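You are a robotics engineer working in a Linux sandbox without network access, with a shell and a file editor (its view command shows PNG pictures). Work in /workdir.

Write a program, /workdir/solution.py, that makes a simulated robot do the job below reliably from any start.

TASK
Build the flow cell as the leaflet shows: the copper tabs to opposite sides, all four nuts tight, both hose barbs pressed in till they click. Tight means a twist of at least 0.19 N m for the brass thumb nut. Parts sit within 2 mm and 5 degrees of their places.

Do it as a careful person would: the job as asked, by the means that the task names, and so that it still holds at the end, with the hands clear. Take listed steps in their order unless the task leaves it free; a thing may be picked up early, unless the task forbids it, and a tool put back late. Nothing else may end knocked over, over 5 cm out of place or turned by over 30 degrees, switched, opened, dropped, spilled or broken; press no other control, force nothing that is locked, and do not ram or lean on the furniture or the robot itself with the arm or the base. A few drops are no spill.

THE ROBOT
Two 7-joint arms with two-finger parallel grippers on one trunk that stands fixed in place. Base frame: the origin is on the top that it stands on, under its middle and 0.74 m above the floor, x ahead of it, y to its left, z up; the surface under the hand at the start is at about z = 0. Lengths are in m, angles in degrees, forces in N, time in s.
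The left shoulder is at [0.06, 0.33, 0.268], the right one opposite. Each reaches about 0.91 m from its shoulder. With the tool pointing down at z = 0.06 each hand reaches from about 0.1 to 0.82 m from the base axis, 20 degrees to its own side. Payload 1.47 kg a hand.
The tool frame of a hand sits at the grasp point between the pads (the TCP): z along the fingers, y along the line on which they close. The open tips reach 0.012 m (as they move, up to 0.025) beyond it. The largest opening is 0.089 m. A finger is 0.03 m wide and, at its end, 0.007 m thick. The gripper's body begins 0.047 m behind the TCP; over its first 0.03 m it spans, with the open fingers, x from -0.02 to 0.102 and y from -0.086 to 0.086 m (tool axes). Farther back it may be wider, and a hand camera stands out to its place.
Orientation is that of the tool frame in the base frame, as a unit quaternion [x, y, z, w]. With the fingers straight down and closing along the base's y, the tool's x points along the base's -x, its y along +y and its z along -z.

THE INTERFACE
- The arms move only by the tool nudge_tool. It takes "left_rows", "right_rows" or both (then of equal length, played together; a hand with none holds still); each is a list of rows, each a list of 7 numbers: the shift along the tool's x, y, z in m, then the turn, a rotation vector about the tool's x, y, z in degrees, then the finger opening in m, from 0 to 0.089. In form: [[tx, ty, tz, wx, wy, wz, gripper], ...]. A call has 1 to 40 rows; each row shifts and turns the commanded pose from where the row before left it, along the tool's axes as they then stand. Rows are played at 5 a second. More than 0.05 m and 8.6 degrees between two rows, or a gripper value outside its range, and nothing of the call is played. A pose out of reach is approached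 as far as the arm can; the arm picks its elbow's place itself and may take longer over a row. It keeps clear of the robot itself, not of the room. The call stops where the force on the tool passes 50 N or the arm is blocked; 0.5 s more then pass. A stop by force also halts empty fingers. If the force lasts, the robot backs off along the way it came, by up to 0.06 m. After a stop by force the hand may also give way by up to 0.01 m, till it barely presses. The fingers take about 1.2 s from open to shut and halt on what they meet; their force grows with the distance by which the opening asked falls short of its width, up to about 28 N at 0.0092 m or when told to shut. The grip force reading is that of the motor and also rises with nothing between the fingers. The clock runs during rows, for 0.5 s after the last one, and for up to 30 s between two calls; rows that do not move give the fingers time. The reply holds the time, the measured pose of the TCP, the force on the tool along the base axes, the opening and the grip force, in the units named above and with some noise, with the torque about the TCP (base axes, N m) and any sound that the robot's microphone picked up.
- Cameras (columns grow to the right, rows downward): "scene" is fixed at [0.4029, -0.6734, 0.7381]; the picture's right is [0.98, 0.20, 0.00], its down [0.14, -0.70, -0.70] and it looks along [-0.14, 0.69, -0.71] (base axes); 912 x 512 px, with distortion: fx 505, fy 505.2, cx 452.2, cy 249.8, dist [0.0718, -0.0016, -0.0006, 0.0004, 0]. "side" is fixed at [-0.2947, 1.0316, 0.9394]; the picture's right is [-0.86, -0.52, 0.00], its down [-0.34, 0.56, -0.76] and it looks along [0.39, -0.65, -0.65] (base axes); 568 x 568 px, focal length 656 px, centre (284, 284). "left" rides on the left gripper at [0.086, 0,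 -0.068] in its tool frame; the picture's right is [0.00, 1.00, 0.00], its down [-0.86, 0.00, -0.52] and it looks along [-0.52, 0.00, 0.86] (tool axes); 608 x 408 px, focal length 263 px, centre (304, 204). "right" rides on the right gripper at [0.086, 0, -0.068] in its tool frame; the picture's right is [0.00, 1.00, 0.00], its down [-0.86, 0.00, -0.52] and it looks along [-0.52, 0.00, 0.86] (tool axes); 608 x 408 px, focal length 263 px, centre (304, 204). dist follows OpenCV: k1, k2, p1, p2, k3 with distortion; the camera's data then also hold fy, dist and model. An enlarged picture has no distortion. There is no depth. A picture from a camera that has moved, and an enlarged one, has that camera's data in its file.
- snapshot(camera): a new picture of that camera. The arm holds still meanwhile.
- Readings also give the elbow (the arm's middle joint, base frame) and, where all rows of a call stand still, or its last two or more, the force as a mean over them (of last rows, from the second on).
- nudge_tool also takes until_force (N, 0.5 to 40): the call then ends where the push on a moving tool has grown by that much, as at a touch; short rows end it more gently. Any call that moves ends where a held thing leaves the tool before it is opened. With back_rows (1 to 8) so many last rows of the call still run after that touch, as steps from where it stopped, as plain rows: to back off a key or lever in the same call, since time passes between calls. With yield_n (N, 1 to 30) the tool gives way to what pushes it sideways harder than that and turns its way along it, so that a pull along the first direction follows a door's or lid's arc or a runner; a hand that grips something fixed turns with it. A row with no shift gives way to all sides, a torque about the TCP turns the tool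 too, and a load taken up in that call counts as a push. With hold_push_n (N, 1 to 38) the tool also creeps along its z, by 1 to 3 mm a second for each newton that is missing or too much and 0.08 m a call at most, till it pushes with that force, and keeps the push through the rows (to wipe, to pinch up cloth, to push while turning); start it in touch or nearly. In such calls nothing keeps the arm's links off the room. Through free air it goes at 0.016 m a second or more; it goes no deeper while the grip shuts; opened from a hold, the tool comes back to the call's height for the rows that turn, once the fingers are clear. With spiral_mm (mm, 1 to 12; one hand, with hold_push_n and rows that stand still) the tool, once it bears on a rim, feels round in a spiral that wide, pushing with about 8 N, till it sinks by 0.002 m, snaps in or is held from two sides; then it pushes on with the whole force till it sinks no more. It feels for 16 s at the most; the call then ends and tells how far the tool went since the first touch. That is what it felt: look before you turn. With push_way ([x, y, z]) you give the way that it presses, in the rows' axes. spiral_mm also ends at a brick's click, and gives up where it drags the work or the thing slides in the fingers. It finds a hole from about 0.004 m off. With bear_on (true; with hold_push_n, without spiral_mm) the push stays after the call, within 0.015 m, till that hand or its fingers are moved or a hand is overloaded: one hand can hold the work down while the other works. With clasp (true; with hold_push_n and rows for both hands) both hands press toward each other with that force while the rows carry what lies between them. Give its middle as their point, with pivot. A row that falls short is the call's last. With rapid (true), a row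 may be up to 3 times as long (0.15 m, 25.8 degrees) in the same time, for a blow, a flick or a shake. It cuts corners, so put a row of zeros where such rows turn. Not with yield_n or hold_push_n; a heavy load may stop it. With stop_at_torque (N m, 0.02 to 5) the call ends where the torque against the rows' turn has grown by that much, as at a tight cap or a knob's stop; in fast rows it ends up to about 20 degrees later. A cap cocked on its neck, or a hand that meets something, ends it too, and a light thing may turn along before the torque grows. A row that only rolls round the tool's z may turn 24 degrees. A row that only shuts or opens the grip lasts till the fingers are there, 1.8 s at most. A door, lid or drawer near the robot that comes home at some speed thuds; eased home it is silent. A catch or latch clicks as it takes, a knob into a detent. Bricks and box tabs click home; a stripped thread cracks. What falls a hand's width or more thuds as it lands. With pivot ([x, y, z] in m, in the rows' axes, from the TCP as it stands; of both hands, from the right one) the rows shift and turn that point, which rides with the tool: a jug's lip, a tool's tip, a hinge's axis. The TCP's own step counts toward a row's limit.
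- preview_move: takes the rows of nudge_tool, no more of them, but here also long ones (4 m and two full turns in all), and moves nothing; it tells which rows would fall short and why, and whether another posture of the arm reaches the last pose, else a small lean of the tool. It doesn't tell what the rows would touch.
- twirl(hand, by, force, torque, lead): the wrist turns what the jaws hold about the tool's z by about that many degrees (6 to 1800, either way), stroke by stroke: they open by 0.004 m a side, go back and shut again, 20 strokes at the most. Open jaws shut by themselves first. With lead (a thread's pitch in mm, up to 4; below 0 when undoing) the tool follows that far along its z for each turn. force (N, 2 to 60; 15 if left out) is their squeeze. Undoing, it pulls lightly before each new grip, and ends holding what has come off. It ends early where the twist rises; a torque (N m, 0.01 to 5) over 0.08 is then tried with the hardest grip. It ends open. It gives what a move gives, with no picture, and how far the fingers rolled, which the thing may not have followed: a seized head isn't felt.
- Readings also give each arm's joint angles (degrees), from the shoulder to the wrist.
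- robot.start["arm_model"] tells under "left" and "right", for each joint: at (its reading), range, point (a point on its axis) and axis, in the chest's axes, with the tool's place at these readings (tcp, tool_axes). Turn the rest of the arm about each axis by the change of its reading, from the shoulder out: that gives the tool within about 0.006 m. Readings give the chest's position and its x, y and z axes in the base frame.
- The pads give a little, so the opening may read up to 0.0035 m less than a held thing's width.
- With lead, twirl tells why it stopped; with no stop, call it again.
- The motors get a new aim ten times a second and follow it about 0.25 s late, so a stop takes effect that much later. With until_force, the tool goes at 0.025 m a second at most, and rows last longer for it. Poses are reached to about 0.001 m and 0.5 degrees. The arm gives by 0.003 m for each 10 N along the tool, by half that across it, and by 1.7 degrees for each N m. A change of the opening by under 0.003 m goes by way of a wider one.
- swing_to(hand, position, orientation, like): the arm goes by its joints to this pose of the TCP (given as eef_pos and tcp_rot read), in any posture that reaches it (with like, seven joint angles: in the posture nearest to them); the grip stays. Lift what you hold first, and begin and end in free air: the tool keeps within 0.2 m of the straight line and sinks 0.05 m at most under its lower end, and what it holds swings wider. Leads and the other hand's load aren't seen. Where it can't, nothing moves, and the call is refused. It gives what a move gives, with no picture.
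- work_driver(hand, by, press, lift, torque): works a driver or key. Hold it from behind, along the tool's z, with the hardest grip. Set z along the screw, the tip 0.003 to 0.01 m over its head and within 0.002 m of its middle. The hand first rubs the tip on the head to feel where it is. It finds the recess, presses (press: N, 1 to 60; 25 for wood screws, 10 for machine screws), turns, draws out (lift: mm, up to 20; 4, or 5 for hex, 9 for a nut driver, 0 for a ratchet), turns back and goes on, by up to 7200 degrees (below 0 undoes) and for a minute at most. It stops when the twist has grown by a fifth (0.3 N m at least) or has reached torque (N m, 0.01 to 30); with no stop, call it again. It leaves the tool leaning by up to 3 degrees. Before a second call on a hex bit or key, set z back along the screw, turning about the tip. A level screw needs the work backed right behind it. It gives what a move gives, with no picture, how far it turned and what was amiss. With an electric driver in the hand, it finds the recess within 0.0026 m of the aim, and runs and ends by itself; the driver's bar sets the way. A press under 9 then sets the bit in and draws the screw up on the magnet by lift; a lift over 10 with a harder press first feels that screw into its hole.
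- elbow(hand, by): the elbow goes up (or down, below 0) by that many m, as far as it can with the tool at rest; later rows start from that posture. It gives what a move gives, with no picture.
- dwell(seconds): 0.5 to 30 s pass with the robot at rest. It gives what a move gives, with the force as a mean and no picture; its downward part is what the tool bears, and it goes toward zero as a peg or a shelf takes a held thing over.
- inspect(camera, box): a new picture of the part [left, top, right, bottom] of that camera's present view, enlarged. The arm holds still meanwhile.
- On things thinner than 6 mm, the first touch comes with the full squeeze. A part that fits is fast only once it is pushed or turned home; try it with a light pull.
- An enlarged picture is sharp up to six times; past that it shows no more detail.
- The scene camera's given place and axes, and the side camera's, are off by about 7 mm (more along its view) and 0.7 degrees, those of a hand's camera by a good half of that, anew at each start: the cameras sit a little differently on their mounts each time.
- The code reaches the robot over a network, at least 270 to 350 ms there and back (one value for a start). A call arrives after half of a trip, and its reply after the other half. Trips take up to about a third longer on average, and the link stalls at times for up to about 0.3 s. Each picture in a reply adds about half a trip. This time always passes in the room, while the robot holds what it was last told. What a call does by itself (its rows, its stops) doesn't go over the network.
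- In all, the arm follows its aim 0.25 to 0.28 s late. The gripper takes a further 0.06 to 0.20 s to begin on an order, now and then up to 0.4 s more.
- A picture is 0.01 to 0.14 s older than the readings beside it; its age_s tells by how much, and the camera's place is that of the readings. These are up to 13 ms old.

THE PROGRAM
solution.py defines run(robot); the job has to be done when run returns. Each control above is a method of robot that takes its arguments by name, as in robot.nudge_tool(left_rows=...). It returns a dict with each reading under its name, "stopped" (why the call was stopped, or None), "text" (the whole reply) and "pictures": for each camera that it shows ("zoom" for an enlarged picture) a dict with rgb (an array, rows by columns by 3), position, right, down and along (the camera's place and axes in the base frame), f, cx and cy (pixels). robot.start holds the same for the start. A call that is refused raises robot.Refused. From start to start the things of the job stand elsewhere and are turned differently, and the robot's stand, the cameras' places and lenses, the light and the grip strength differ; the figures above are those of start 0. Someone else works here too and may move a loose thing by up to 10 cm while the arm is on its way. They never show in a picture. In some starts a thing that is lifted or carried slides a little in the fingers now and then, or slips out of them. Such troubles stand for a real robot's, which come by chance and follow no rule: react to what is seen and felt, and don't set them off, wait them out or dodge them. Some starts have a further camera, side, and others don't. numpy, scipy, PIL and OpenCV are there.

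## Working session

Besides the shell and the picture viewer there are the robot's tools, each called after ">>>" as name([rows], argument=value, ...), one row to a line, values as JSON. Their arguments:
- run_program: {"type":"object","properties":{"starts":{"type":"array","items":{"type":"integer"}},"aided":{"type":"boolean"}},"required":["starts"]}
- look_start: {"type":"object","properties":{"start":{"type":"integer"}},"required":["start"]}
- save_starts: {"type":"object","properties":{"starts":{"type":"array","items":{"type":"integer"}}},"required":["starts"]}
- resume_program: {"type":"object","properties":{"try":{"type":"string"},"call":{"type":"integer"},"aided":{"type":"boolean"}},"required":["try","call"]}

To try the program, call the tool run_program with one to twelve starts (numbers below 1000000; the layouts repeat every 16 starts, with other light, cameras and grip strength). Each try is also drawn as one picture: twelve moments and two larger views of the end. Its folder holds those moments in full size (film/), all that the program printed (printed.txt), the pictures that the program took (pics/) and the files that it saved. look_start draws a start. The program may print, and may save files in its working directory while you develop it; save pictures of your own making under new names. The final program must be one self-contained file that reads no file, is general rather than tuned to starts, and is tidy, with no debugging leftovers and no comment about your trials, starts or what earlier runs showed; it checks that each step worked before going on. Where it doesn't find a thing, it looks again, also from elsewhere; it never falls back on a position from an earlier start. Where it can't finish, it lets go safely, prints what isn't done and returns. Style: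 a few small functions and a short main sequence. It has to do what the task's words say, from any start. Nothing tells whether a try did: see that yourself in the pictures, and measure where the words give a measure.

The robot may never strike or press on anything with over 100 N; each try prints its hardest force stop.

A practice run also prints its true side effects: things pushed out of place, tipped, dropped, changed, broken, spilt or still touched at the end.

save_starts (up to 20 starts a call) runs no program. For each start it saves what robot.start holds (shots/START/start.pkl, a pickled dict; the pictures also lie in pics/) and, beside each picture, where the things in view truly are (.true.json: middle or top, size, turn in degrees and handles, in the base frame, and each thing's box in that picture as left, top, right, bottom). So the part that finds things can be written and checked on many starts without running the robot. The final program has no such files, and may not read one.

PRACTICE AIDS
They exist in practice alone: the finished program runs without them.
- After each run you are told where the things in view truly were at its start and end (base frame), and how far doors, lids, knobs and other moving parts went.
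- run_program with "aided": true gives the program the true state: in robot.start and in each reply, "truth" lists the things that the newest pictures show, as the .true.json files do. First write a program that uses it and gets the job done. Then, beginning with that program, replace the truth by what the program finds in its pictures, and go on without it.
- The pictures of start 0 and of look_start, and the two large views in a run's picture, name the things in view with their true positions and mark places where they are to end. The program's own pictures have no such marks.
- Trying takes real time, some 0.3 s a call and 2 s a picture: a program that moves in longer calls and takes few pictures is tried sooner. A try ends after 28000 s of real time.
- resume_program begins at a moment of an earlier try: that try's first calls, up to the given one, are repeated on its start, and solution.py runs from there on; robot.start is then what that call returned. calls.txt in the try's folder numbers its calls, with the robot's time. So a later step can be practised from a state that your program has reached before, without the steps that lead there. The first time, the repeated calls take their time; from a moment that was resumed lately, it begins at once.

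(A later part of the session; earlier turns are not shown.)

```bash
cd /workdir && wc -l src/*.py && cat src/a_geometry.py src/b_vision.py
```

```text
  185 src/a_geometry.py
  191 src/b_vision.py
  196 src/c_finding.py
  220 src/d_arm.py
  224 src/e_bench.py
  535 src/f_steps.py
   52 src/g_main.py
 1603 total
"""Builds the flow cell of the leaflet: nine plates, four washers, four nuts, two hose barbs.

Both hand cameras are calibrated on the cell's base. Every part is found by colour, measured by
fitting its outline to close pictures, measured again in the hand, put in by touch and checked.
"""
from collections import namedtuple
from contextlib import suppress
from functools import cached_property, lru_cache
from itertools import islice, product

import cv2
import numpy as np
from scipy.spatial.transform import Rotation


class Trouble(Exception):
    """A step did not work out."""


class Refusal(Trouble):
    """The robot would not do what it was asked."""


# ---------------------------------------------------------------- shapes and poses

X, Y, Z = np.eye(3)


def mm(*rows):
    """Rounded prisms: x, y, half length, half width, corner radius, bottom, top."""
    return np.array(rows, float).reshape(-1, 7) / 1000


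def disc(radius, bottom, top, x=0, y=0):
    return x, y, radius, radius, radius, bottom, top


def sheet(thickness):
    return 0, 0, 44, 26, 3, 0, thickness


def pin_holes(thickness):
    return [disc(2.9, 0, thickness, *pin) for pin in PINS]


PINS = [(35.2, 0), (-35.2, 0)]
STUDS = [(52.4, 33.2), (-52.4, -33.2), (52.4, -33.2), (-52.4, 33.2)]
PORTS = [(18, 0), (-18, 0)]
SOLIDS = {
    'base': mm((0, 0, 74.8, 54.4, 0, 0, 15.6), (0, 0, 44, 26, 0, 15.6, 19),
               *[disc(2.4, 19, 69, *pin) for pin in PINS], *[disc(3, 15.6, 94.5, *stud) for stud in STUDS]),
    'collector': mm(sheet(3), (59, 0, 15, 10, 0, 0, 3)),
    'graphite': mm(sheet(12)),
    'gasket': mm(sheet(2.5)),
    'membrane': mm(sheet(4)),
    'insulator': mm(sheet(5)),
    'end plate': mm((0, 0, 65, 45, 6, 0, 12), (0, 0, 30, 17, 3, 12, 26)),
    'washer': mm(disc(8, 0, 8)),
    'nut': mm(disc(12.8, 4, 13), disc(8, 0, 4)),
    'barb': mm(disc(7, 9, 21), disc(2.6, 0, 9), disc(3.6, 21, 30.6), disc(2.6, 30.6, 34.5)),
}
HOLES = {
    'collector': mm(*pin_holes(3), disc(2, 0, 3, 65)),
    'graphite': mm(*pin_holes(12)),
    'gasket': mm(*pin_holes(2.5), (0, 0, 25, 17, 0, 0, 2.5)),
    'membrane': mm(*pin_holes(4), (0, 0, 23, 15, 0, 3.5, 4)),
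    'insulator': mm(*pin_holes(5)),
    'end plate': mm(*pin_holes(12), *[disc(3.7, 0, 12, *stud) for stud in STUDS], *[disc(3.2, 12, 26, *port) for port in PORTS]),
    'washer': mm(disc(3.4, 0, 8)),
    'nut': mm(disc(3.3, 0, 13)),
}
ROUND = ('washer', 'nut', 'barb')


def unit(v):
    return v / np.maximum(np.linalg.norm(v, axis=-1, keepdims=True), 1e-12)


def rot(axis, degrees):
    """Rotation matrices about the x, y or z axis."""
    angle = np.radians(np.asarray(degrees, float))
    i = 'xyz'.index(axis)
    j, k = (i + 1) % 3, (i + 2) % 3
    R = np.zeros(angle.shape + (3, 3))
    R[..., i, i] = 1
    R[..., j, j] = R[..., k, k] = np.cos(angle)
    R[..., k, j], R[..., j, k] = np.sin(angle), -np.sin(angle)
    return R


def turned(vector):
    return Rotation.from_rotvec(vector).as_matrix()


def turn_of(R):
    return Rotation.from_matrix(R).as_rotvec()


class Pose:
    """A frame: its origin p and its axes, the columns of R."""

    def __init__(self, p=(0, 0, 0), R=np.eye(3)):
        self.p, self.R = np.array(p, float), np.array(R, float)

    def __matmul__(self, other):
        return Pose(self.out(other.p), self.R @ other.R)

    def __add__(self, shift):
        return Pose(self.p + shift, self.R)

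    def inverse(self):
        return Pose(-self.p @ self.R, self.R.T)

    def out(self, points):
        return np.asarray(points) @ self.R.T + self.p

    def into(self, points):
        return (points - self.p) @ self.R

    def nudged(self, twist):
        return Pose(self.p + twist[:3], turned(twist[3:]) @ self.R)

    @property
    def yaw(self):
        return np.degrees(np.arctan2(self.R[1, 0], self.R[0, 0]))

    @property
    def tilt(self):
        return np.degrees(np.arccos(min(1, abs(self.R[2, 2]))))


def apart(a, b):
    """The level distance of two poses."""
    return np.linalg.norm((a.p - b.p)[:2])


def distance(prisms, points):
    """The signed distance from points to the nearest of some prisms."""
    x, y, a, b, r, bottom, top = prisms.T
    u, v = np.abs(points[..., :1] - x) - a + r, np.abs(points[..., 1:2] - y) - b + r
    side = np.hypot(np.maximum(u, 0), np.maximum(v, 0)) + np.minimum(np.maximum(u, v), 0) - r
    rise = np.maximum(bottom - points[..., 2:], points[..., 2:] - top)
    return (np.hypot(np.maximum(side, 0), np.maximum(rise, 0)) + np.minimum(np.maximum(side, rise), 0)).min(-1)


def corners(prisms):
    return np.array([(x + i * a, y + j * b, z) for x, y, a, b, _, *ends in prisms
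                     for i, j, z in product((1, -1), (1, -1), ends)])


@lru_cache(None)
def rim(prism):
    """Points round a prism's outline with their outward normals."""
    x, y, a, b, r = prism[:5]
    points, normals = [], []
    for k, (sx, sy) in enumerate(((1, 1), (-1, 1), (-1, -1), (1, -1))):
        corner = np.array([x + sx * (a - r), y + sy * (b - r), 0])
        for angle in 90 * (k + np.linspace(0, 1, 2 * int(3 + r * 300) + 1)[1::2]) if r else ():
            normals.append(rot('z', angle) @ X)
            points.append(corner + r * normals[-1])
        normal, length = rot('z', 90 * k + 90) @ X, 2 * ((a, b)[k % 2] - r)
        for s in np.linspace(0, length, 2 * int(length / .0025) + 1)[1::2]:
            normals.append(normal)
            points.append(corner + r * normal + s * np.cross(Z, normal))
    return np.array(points), np.array(normals)


@lru_cache(None)
def cloud(kind):
    """Points all over a shape."""
    points = []
    for prism in SOLIDS[kind]:
        outline, centre = rim(tuple(prism))[0][::2], prism[:2] @ [X, Y]
        points += [outline + height * Z for height in np.arange(prism[6], prism[5] - 1e-6, -.012)]
        points += [centre + (outline - centre) * s + prism[6] * Z for s in np.arange(0, 1, .007 / prism[3])]
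    return np.concatenate(points)


def middle(kind):
    return SOLIDS[kind][:, 6].max() / 2 * Z


def levelled(pose, limit=5):
    """A pose set level, if it is nearly so."""
    return Pose(pose.p, rot('z', pose.yaw)) if pose.R[2, 2] > 0 and pose.tilt < limit else pose


# ---------------------------------------------------------------- pictures

class Lens:
    """What is known of a hand's camera: how it really sits, and the bench top's tint in it."""

    def __init__(self):
        self.error, self.tint = Pose(), np.zeros(2)


class View:
    """A picture of a hand's camera, with the finger frames that may hide things in it."""

    def __init__(self, picture, lens, fingers=()):
        axes = Rotation.from_matrix(np.c_[picture['right'], picture['down'], picture['along']]).as_matrix()
        self.told, self.lens, self.fingers = Pose(picture['position'], axes), lens, fingers
        self.f, self.centre = picture['f'], np.array([picture['cx'], picture['cy']]) - .5
        self.rgb = picture['rgb']

    @property
    def camera(self):
        return self.told @ self.lens.error

    def project(self, points):
        q = self.camera.into(points)
        return self.f * q[..., :2] / np.maximum(q[..., 2:], 1e-3) + self.centre

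    def inside(self, uv, margin=2):
        return np.all((uv > margin) & (uv < np.array(self.rgb.shape[1::-1]) - 1 - margin), -1)

    @cached_property
    def shades(self):
        return cv2.GaussianBlur(np.log(self.rgb.astype(np.float32) + 25), (0, 0), .7)

    @cached_property
    def colours(self):
        """Red over green, green over blue and brightness, as logarithms."""
        light = np.log(cv2.GaussianBlur(self.rgb.astype(np.float32), (0, 0), .5) + 8)
        return np.dstack([-np.diff(light), light.max(2)])

    @cached_property
    def tones(self):
        """The colours against that of the bench top."""
        seen = self.bench_samples()
        seen = seen[np.argsort(np.linalg.norm(seen[:, :2] - self.lens.tint, axis=1))[:len(seen) // 3]]
        return self.colours - np.float32([*self.lens.tint, np.median(seen[:, 2])])

    @cached_property
    def unmasked(self):
        """Where the picture shows something other than the gripper."""
        mask = np.ones(self.rgb.shape[:2], np.float32)
        mask[int(.92 * len(mask)):] = 0
        for frame, prisms in self.fingers:
            for prism in prisms:
                paint(mask, self.project(frame.out(corners(prism[None] + mm((0, 0, 3, 3, 0, -3, 3))))), 0)
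        return mask

    def trust(self, points):
        """How well a grid of points shows: near, in the open, and neither in the glare nor at a graze."""
        uv, ray = self.project(points), self.camera.p - points
        reach = np.linalg.norm(ray, axis=-1)
        slant = np.interp(np.degrees(np.arccos(ray[..., 2] / reach)), (24, 41, 55, 62), (.03, 1, 1, 0))
        return self.inside(uv) * sample(self.unmasked, uv) * slant / reach

    def bench_samples(self):
        points = level((.3, self.camera.p[1]), (.25, .5), .005)
        return sample(self.colours, self.project(points))[self.trust(points) > .5]


def level(middle, half, step):
    """A grid of points on the bench top."""
    x, y = (np.arange(m - h, m + h, step) for m, h in zip(middle, half))
    return np.stack(np.meshgrid(x, y, [0], indexing='ij'), -1)[:, :, 0]


def sample(image, uv):
    uv = uv.astype(np.float32)
    return cv2.remap(image, uv[..., 0], uv[..., 1], cv2.INTER_LINEAR, borderMode=cv2.BORDER_REPLICATE)


def paint(image, uv, value):
    cv2.fillConvexPoly(image, cv2.convexHull(uv.astype(np.int32)), float(value))


def contour(kind, eye):
    """The edges of a shape as seen from eye: points, tangents, outward normals, and if they are skyline."""
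    edges = []
    for prism in SOLIDS[kind]:
        points, normals = rim(tuple(prism))
        tangents, faces = np.cross(Z, normals), np.sum((eye - points) * normals, 1) > 0
        for end, out in ((prism[5], -1), (prism[6], 1)):
            shown = out * (eye[2] - end) > 0
            edges.append([column[faces | shown] for column in (points + end * Z, tangents, normals + out * Z, faces != shown)])
        heights = np.linspace(prism[5], prism[6], 2 * int((prism[6] - prism[5]) / .002) + 1)[1::2, None] * Z
        for i in np.flatnonzero(faces != np.roll(faces, 1)) if prism[4] == prism[2] else ():
            normal, ones = unit(normals[i] + normals[i - 1]), np.ones((len(heights), 1))
            edges.append((prism[:2] @ [X, Y] + prism[4] * normal + heights, ones * Z, ones * normal, ones[:, 0] > 0))
    for prism in HOLES.get(kind, ()):
        points, normals = rim(tuple(prism))
        end = prism[6] if eye[2] > prism[5] else prism[5]
        edges.append((points + end * Z, np.cross(Z, normals), -normals, np.zeros(len(points), bool)))
    return [np.concatenate(column) for column in zip(*edges)]


def hidden(points, eye, prisms):
    """Which points lie behind some prisms."""
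    steps = np.r_[.001, .002:.02:.002, .02:.11:.004][:, None]
    return distance(prisms, points[:, None] + unit(eye - points)[:, None] * steps).min(1) < -.0002


def visible_edges(kind, pose, view, covers=()):
    """The edges of a thing that a view shows, in the thing's frame."""
    eye = view.camera.p
    edges = contour(kind, pose.into(eye))
    world = pose.out(edges[0])
    seen = view.inside(view.project(world)) & ~hidden(edges[0], pose.into(eye), SOLIDS[kind])
    for frame, prisms in (*view.fingers, *covers):
        seen &= ~hidden(frame.into(world), frame.into(eye), prisms)
    return [column[seen] for column in edges]


def edge_offsets(view, image, pose, edges, reach):
    """How far (m) the picture's edges lie from the given ones, their strength, and how a shift shows."""
    points = pose.out(edges[0])
    uv, q = view.project(points), view.camera.into(points)
    across = unit(view.project(pose.out(edges[0] + 1e-4 * edges[1])) - uv)[:, ::-1] * [1, -1]
    across *= np.sign(np.sum((view.project(pose.out(edges[0] + 1e-4 * edges[2])) - uv) * across, 1))[:, None]
    pixel = q[:, 2] / view.f
    span = max(reach / np.median(pixel), 1.5)
    steps = np.arange(-np.ceil(span) - 2, np.ceil(span) + 3)
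    profile = sample(image, uv[:, None] + across[:, None] * steps[:, None])
    slope = profile[:, :-2] - profile[:, 2:]
    slope = np.linalg.norm(slope, axis=2) if image.ndim == 3 else np.maximum(slope, 0)
    before, middle, after = slope[:, :-2], slope[:, 1:-1], slope[:, 2:]
    peaks = np.sqrt(middle) * (middle > before) * (middle >= after) * np.exp(-.7 * (steps[2:-2] / span) ** 2)
    best = np.arange(len(uv)), peaks.argmax(1)
    fine = .5 * (after - before)[best] / np.maximum((2 * middle - before - after)[best], 1e-6)
    strength = np.where(peaks[best] > 0, middle[best], 0)
    pull = np.c_[across, -np.sum(across * q[:, :2], 1) / q[:, 2]]
    return (steps[2:-2][best[1]] + np.clip(fine, -1, 1)) * pixel, strength, pull, pixel


FREE = np.array([.05, .05, .05, .5, .5, .5])
FLAT = np.array([.05, .05, 1e-5, 1e-5, 1e-5, .5])
NEAR = np.array([.001, .001, .001, 1e-5, 1e-5, .015])
LEVEL = np.array([.003, .003, .0002, .02, .02, .02])
UPRIGHT = np.array([.0002, .0002, .005, 1e-5, 1e-5, 1e-5])
SEATED = np.array([.001, .001, .005, .03, .03, .02])
COARSE = (.012, .01, .008, .006, .004, .003, .003)
FINE = (.002, .0015, .001, .001, .0006, .0006, .0005)


def fit(kind, pose, views, give=FREE, reaches=FINE, images=None, covers=(), lens=None):
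    """Fits a shape's edges to views; gives its pose and the share of edges that were met.

    give tells how far each of the six freedoms may stray. With images, the skyline is fitted to
    these likeness maps instead. With lens, the error of that camera's mount is fitted too.
    """
    start, share = pose, 0
    shown = images or [view.shades for view in views]
    edges = [visible_edges(kind, pose, view, covers) for view in views]
    edges = [[column[e[3]] for column in e] if images else e for e in edges]
    least = .4 * len(views) * len(contour(kind, X + Z)[0]) * (kind != 'base')
    prior = 1 / np.r_[give, np.repeat((.005, .01) if lens else (1e-6, 1e-6), 3)] ** 2
    for reach in reaches:
        rows = []
        for view, image, edge in zip(views, shown, edges):
            if len(edge[0]):
                offset, strength, pull, pixel = edge_offsets(view, image, pose, edge, reach)
                points, camera = pose.out(edge[0]), view.camera
                push = pull @ camera.R.T
                rows.append(np.c_[offset, strength, pixel, push, np.cross(points - pose.p, push),
                                  -pull, -np.cross(camera.into(points), pull)])
        if not rows:
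            return pose, 0
        offset, strength, pixel, jacobian = np.split(np.concatenate(rows), [1, 2, 3], 1)
        offset, strength, pixel = offset[:, 0], strength[:, 0], pixel[:, 0]
        error = lens.error if lens else Pose()
        drift = np.r_[pose.p - start.p, turn_of(pose.R @ start.R.T), error.p, turn_of(error.R)]
        step = np.zeros(12)
        for scale in (reach, reach / 2, reach / 4, reach / 4):
            scale = np.maximum(scale, .5 * pixel)
            weight = np.minimum(strength / .15, 1) / (1 + ((offset - jacobian @ step) / scale) ** 2) ** 2 / (3 * scale) ** 2
            weighted = jacobian.T * weight
            step = np.linalg.solve(weighted @ jacobian + np.diag(prior), weighted @ offset - prior * drift)
        pose = pose.nudged(step[:6])
        if lens:
            lens.error = lens.error @ Pose(step[6:9], turned(step[9:]))
        share = np.sum((np.abs(offset) < np.maximum(.0004, pixel)) & (strength > .06)) / max(len(offset), least)
    return pose, share
```

```bash
cd /workdir && cat src/c_finding.py
```

```text
# ---------------------------------------------------------------- finding things by colour

CELL = .0025
DARK, WHITE = ((-.1, .06), (-.12, .04), (-3, -.7)), ((0, .08), (-.02, .08), (.35, 2))
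COLOURS = {'collector': ((.35, .62), (.38, .6), (-.8, 1)), 'gasket': ((.7, 1.1), (.05, .3), (-.5, 1)),
           'membrane': ((.1, .33), (.75, 1.4), (-.3, 1)), 'nut': ((.1, .33), (.75, 1.4), (-.7, 1)),
           'end plate': ((-.8, -.5), (-.65, -.45), (-.7, 1)), 'graphite': DARK, 'washer': DARK, 'barb': DARK,
           'insulator': WHITE, 'base': WHITE,
           'rack': ((-.45, -.2), (-.36, -.15), (-1, .3)), 'bench': ((0, 0), (0, 0), (-.25, .15))}
SECTIONS = {'base': .018, 'graphite': .01, 'end plate': .01, 'washer': .005, 'nut': .008, 'barb': .015}
WINDOWS = {'gasket': (.025, .017), 'membrane': (.023, .015), 'end plate': (.03, .017)}


def likeness(view, *kinds):
    """How much each pixel looks like one of some kinds of things, from 0 to 1."""
    likes = []
    for kind in kinds:
        low, high = np.float32(COLOURS[kind]).T
        slack = np.float32([.05, .05, .2] if kind == 'bench' else [.1, .15, .25])
        likes.append(np.exp(-np.sum((np.maximum(np.maximum(low - view.tones, view.tones - high), 0) / slack) ** 2, -1)))
    return np.max(likes, 0)


def overlay(views, points, *kinds):
    """The likeness of a grid of points, as all views together have it."""
    trust = np.array([view.trust(points) for view in views])
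    likes = [sample(likeness(view, *kinds), view.project(points)) for view in views]
    return np.float32(np.sum(trust * likes, 0) / (trust.sum(0) + .01))


@lru_cache(None)
def template(kind, yaw):
    """A filter that answers to the cross section of a part."""
    steps, height = CELL * np.arange(-36, 37), SECTIONS.get(kind, .002)
    points = np.stack(np.meshgrid(steps, steps, [height], indexing='ij'), -1)[:, :, 0] @ rot('z', yaw)
    gap = distance(SOLIDS[kind][(SOLIDS[kind][:, 5] < height) & (height < SOLIDS[kind][:, 6])], points)
    window = np.all(np.abs(points[..., :2]) < WINDOWS.get(kind, 0), -1)
    solid, ring = (gap < 0) & ~window, (gap > .005) & (gap < .013) | window
    return np.float32(solid / solid.sum() - 1.5 * ring / ring.sum())


def spot(kind, views, grid, heights=(0, .013)):
    """The places of a kind of thing on a part of the bench, the likeliest first, each with its score."""
    tried, scores, found = [], [], []
    for height in heights:
        likes, factor = overlay(views, grid + (height + SECTIONS.get(kind, .002)) * Z, kind), 1
        if COLOURS[kind] is DARK and kind in ROUND:
            stem = cv2.dilate(overlay(views, grid + (height + .03) * Z, kind), np.ones((3, 3)))
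            factor = .5 + stem if kind == 'barb' else 1 - stem * (len(views) > 1)
        for yaw in range(0, 1 if kind in ROUND else 360 if kind == 'collector' else 180, 6):
            tried.append(Pose(height * Z, rot('z', yaw)))
            scores.append(cv2.filter2D(likes, -1, template(kind, yaw), borderType=cv2.BORDER_CONSTANT) * factor)
    best, which = np.max(scores, 0), np.argmax(scores, 0)
    if kind in (*ROUND, 'base') and max(heights) < .02:
        best *= 1 - np.minimum(4 * cv2.blur(overlay(views, grid, 'rack', 'end plate'), (25, 25) if kind in ROUND else (51, 51)), .7)
    while best.max() > .12 and len(found) < 40:
        at = np.unravel_index(best.argmax(), best.shape)
        found.append((best[at], tried[which[at]] + grid[at]))
        best[np.linalg.norm(grid - grid[at], axis=2) < (.02 if kind in ROUND else .05)] = 0
    return found


@lru_cache(None)
def skin(kind):
    """The coloured surface of a shape as small patches: their places from its middle, and their normals times their areas."""
    solids = SOLIDS[kind]
    points = np.random.default_rng(0).uniform(corners(solids).min(0), corners(solids).max(0), (90000, 3))
    points = points[(np.abs(distance(solids, points) + .0003) < .0003) & np.any(np.abs(points[:, :2]) > WINDOWS.get(kind, 0), 1)]
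    normals = unit(np.stack([distance(solids, points + 1e-5 * axis) - distance(solids, points) for axis in (X, Y, Z)], 1))
    patches = np.unique(np.c_[points / (.002 + solids[0, 2] / 6), normals].round(), axis=0, return_inverse=True)[1].ravel()
    members = patches == np.flatnonzero(np.bincount(patches) > len(points) / 1000)[:, None]
    return members @ points / members.sum(1, keepdims=True) - middle(kind), members @ normals / len(points)


def evidence(view, kind, known):
    """How much each pixel speaks for a stray part; big patches and known things of its colour don't."""
    like, same = likeness(view, kind), np.zeros(view.rgb.shape[:2], np.uint8)
    for thing in sorted(known, key=lambda thing: thing.pose.p[2]):
        for prism in SOLIDS[thing.kind][:2]:
            paint(same, view.project(thing.pose.out(corners(prism[None]))), COLOURS[thing.kind][:2] == COLOURS[kind][:2])
    size = 1000 * SOLIDS[kind][0, 2]
    speaks = 1.8 * like - .8 - cv2.blur(like, (int(4 * size) + 20,) * 2)
    speaks = np.where(cv2.dilate(same, np.ones((5, 5))), np.minimum(speaks, 0), speaks) * view.unmasked
    return np.pad(cv2.GaussianBlur(speaks, (0, 0), .5 + size / 20)[1:-1, 1:-1], 1)


def hunt(kind, views, known, near):
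    """The likeliest poses of a part that may lie, lean or stand anyhow, found by its colour."""
    maps, (points, normals), chance = [evidence(view, kind, known) for view in views], skin(kind), np.random.default_rng(0)

    def score(p, R):
        world = p[:, None] + points @ R.transpose(0, 2, 1)
        total = 50 * np.minimum(world[..., 2].min(1), 0) - .3 * np.linalg.norm((p - near)[:, :2], axis=1)
        for view, image in zip(views, maps):
            ray = view.camera.p - p
            areas = np.maximum((unit(ray)[:, None] @ R)[:, 0] @ normals.T, 0) * .06 / np.sum(ray ** 2, 1, keepdims=True)
            total += np.sum(areas * sample(image, view.project(world)), 1)
        return total

    grid = np.concatenate([level(near[:2], (.17, .17), .005) + z * Z for z in np.arange(.002, .11, .005)])
    seeds = grid.reshape(-1, 3)[np.argsort(-sum(sample(image, view.project(grid)) for image, view in zip(maps, views)).ravel())[:600]]
    p, R, size = np.repeat(seeds, 8, 0), Rotation.random(8 * len(seeds), 0).as_matrix(), SOLIDS[kind][0, 2]
    best = np.argsort(-score(p, R))
    for count, spread in zip(np.geomspace(400, 20, 60).astype(int), np.geomspace(.5, .04, 60)):
        twists = chance.normal(size=(12 * count, 6)) * chance.uniform(size=(12 * count, 1)) * spread
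        twists[::12] = 0
        p, R = np.repeat(p[best[:count]], 12, 0) + size * twists[:, :3] / 2, np.repeat(R[best[:count]], 12, 0) @ turned(twists[:, 3:])
        scores = score(p, R)
        best = scores.reshape(-1, 12).argmax(1) + np.arange(0, len(p), 12)
        best = best[np.argsort(-scores[best])]
    found = []
    for i in best:
        pose = Pose(p[i] - R[i] @ middle(kind), R[i])
        if all(distance(SOLIDS[kind], other.into(pose.out(cloud(kind)))).max() > size / 5 for _, other in found):
            found.append((scores[i], pose))
    return found


def sunk(kind, pose, covers):
    """If a small part would reach into the bench top or into a big thing."""
    core = pose.out(.55 * middle(kind) + .45 * cloud(kind))
    gaps = [distance(prisms[:2], frame.into(core)).min() for frame, prisms in covers if prisms[0, 2] > .02]
    return kind in ROUND and (pose.out(cloud(kind))[:, 2].min() < -.0025 or min(gaps, default=0) < -.001)


def polish(kind, pose, views, covers, tries, give=FREE):
    """Fits a shape's edges, beginning again near the best pose so far till nearly all of them are met."""
    def refine(start):
        end, share = fit(kind, start, views, give, covers=covers)
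        return end, share * (.4 if sunk(kind, end, covers) else 1)

    best, chance, size = refine(pose), np.random.default_rng(0), np.abs(cloud(kind)).max()
    spread = np.minimum(give, (.002 if kind in ROUND else .006) * np.repeat((1, 1 / size), 3))
    for attempt in range(tries):
        if best[1] > (.7 if kind in ('barb', 'base') else .8):
            break
        pose = best[0].nudged(chance.normal(size=6) * chance.integers(2, size=6) * spread) if attempt else pose
        best = max(best, refine(fit(kind, pose, views, give, (.004, .003, .003, .002), covers=covers)[0]), key=share_of)
    return best


def share_of(fitted):
    return fitted[1]


def estimate(kind, rough, wide, close, covers, askew=False):
    """Fits a part's pose, first to its colour, then to its edges; a round one that may be askew is tried all ways."""
    maps, found = [likeness(view, kind) for view in wide], [polish(kind, rough, close, covers, 1)]
    leans = [rot('y', 180)] + [rot('z', yaw) @ rot('y', tilt) for tilt in (40, 90, 140) for yaw in range(0, 360, 60)]
    for lean in [np.eye(3)] + leans * (askew and kind in ROUND):
        if max(found, key=share_of)[1] < .7 + .1 * askew:
            pose = rough @ Pose(middle(kind) - lean @ middle(kind), lean)
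            if len(found) == 1:
                give = FREE if askew or kind not in ROUND else FREE * [1, 1, 1, .01, .01, .01]
                pose = fit(kind, pose, wide, give, COARSE, maps, covers)[0]
            found.append(polish(kind, fit(kind, pose, close, give, (.003, .003, .002), covers=covers)[0], close, covers, 1))
    pose, share = polish(kind, max(found, key=share_of)[0], close, covers, 40)
    return righted(kind, pose), share


def righted(kind, pose):
    """Of the poses in which a shape looks the same, the one with its top up and, if it is round, its y axis level."""
    if pose.R[2, 2] < 0 and kind not in ('nut', 'barb', 'end plate'):
        pose = pose @ Pose(2 * middle(kind), rot('x', 180))
    if kind in ROUND:
        x, y, z = pose.R[:, 2]
        pose = Pose(pose.p, rot('z', np.degrees(np.arctan2(y, x))) @ rot('y', np.degrees(np.arctan2(np.hypot(x, y), z))))
    return pose if kind == 'end plate' else levelled(pose)


def base_likeness(pose, views):
    """How well the base's edges are met near a pose in the three views that show that place best."""
    shares = []
    for view in sorted(views, key=lambda view: view.trust(pose.p[None, None])[0, 0])[-3:]:
        rough = fit('base', pose, [view], FLAT, COARSE, [likeness(view, 'base')])[0]
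        shares.append(polish('base', rough, [view], (), 4, FLAT)[1])
    return np.mean(shares)


def bulky(views, grid):
    """How high the big things round the work may stand: they rise steeply, and those at the back have upright sides."""
    floor = cv2.blur(overlay(views, grid, 'bench', 'rack', 'end plate', 'gasket', 'collector', 'membrane'), (3, 3)) > .45
    labels = cv2.connectedComponents(np.uint8(floor), connectivity=4)[1]
    covered = np.uint8(labels != np.bincount(labels[floor]).argmax())
    depth = CELL * cv2.distanceTransform(covered, cv2.DIST_L2, 5)
    near = CELL * cv2.distanceTransform(np.uint8(depth < .064), cv2.DIST_L2, 5) < .09
    broad = cv2.dilate(cv2.erode(covered, np.ones((61, 61))), np.ones((61, 67))) * (grid[..., 0] > .4)
    return np.minimum(2.4 * np.maximum(depth * near, CELL * np.cumsum(np.maximum.accumulate(broad), 0)), .28)


def clutter(views, kind, pose):
    """Low things round a part on the bench top: where no view shows that top."""
    grid = level(pose.p[:2], (.08, .08), CELL) + .005 * Z
    clear = np.max([sample(likeness(view, 'bench'), view.project(grid)) * (view.trust(grid) > .1) for view in views], 0)
    points = grid[(clear < .45) & (pose.out(middle(kind))[2] < middle(kind)[2] + .007)] + .005 * Z
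    return points[distance(SOLIDS[kind], pose.into(points)) > .007]
```

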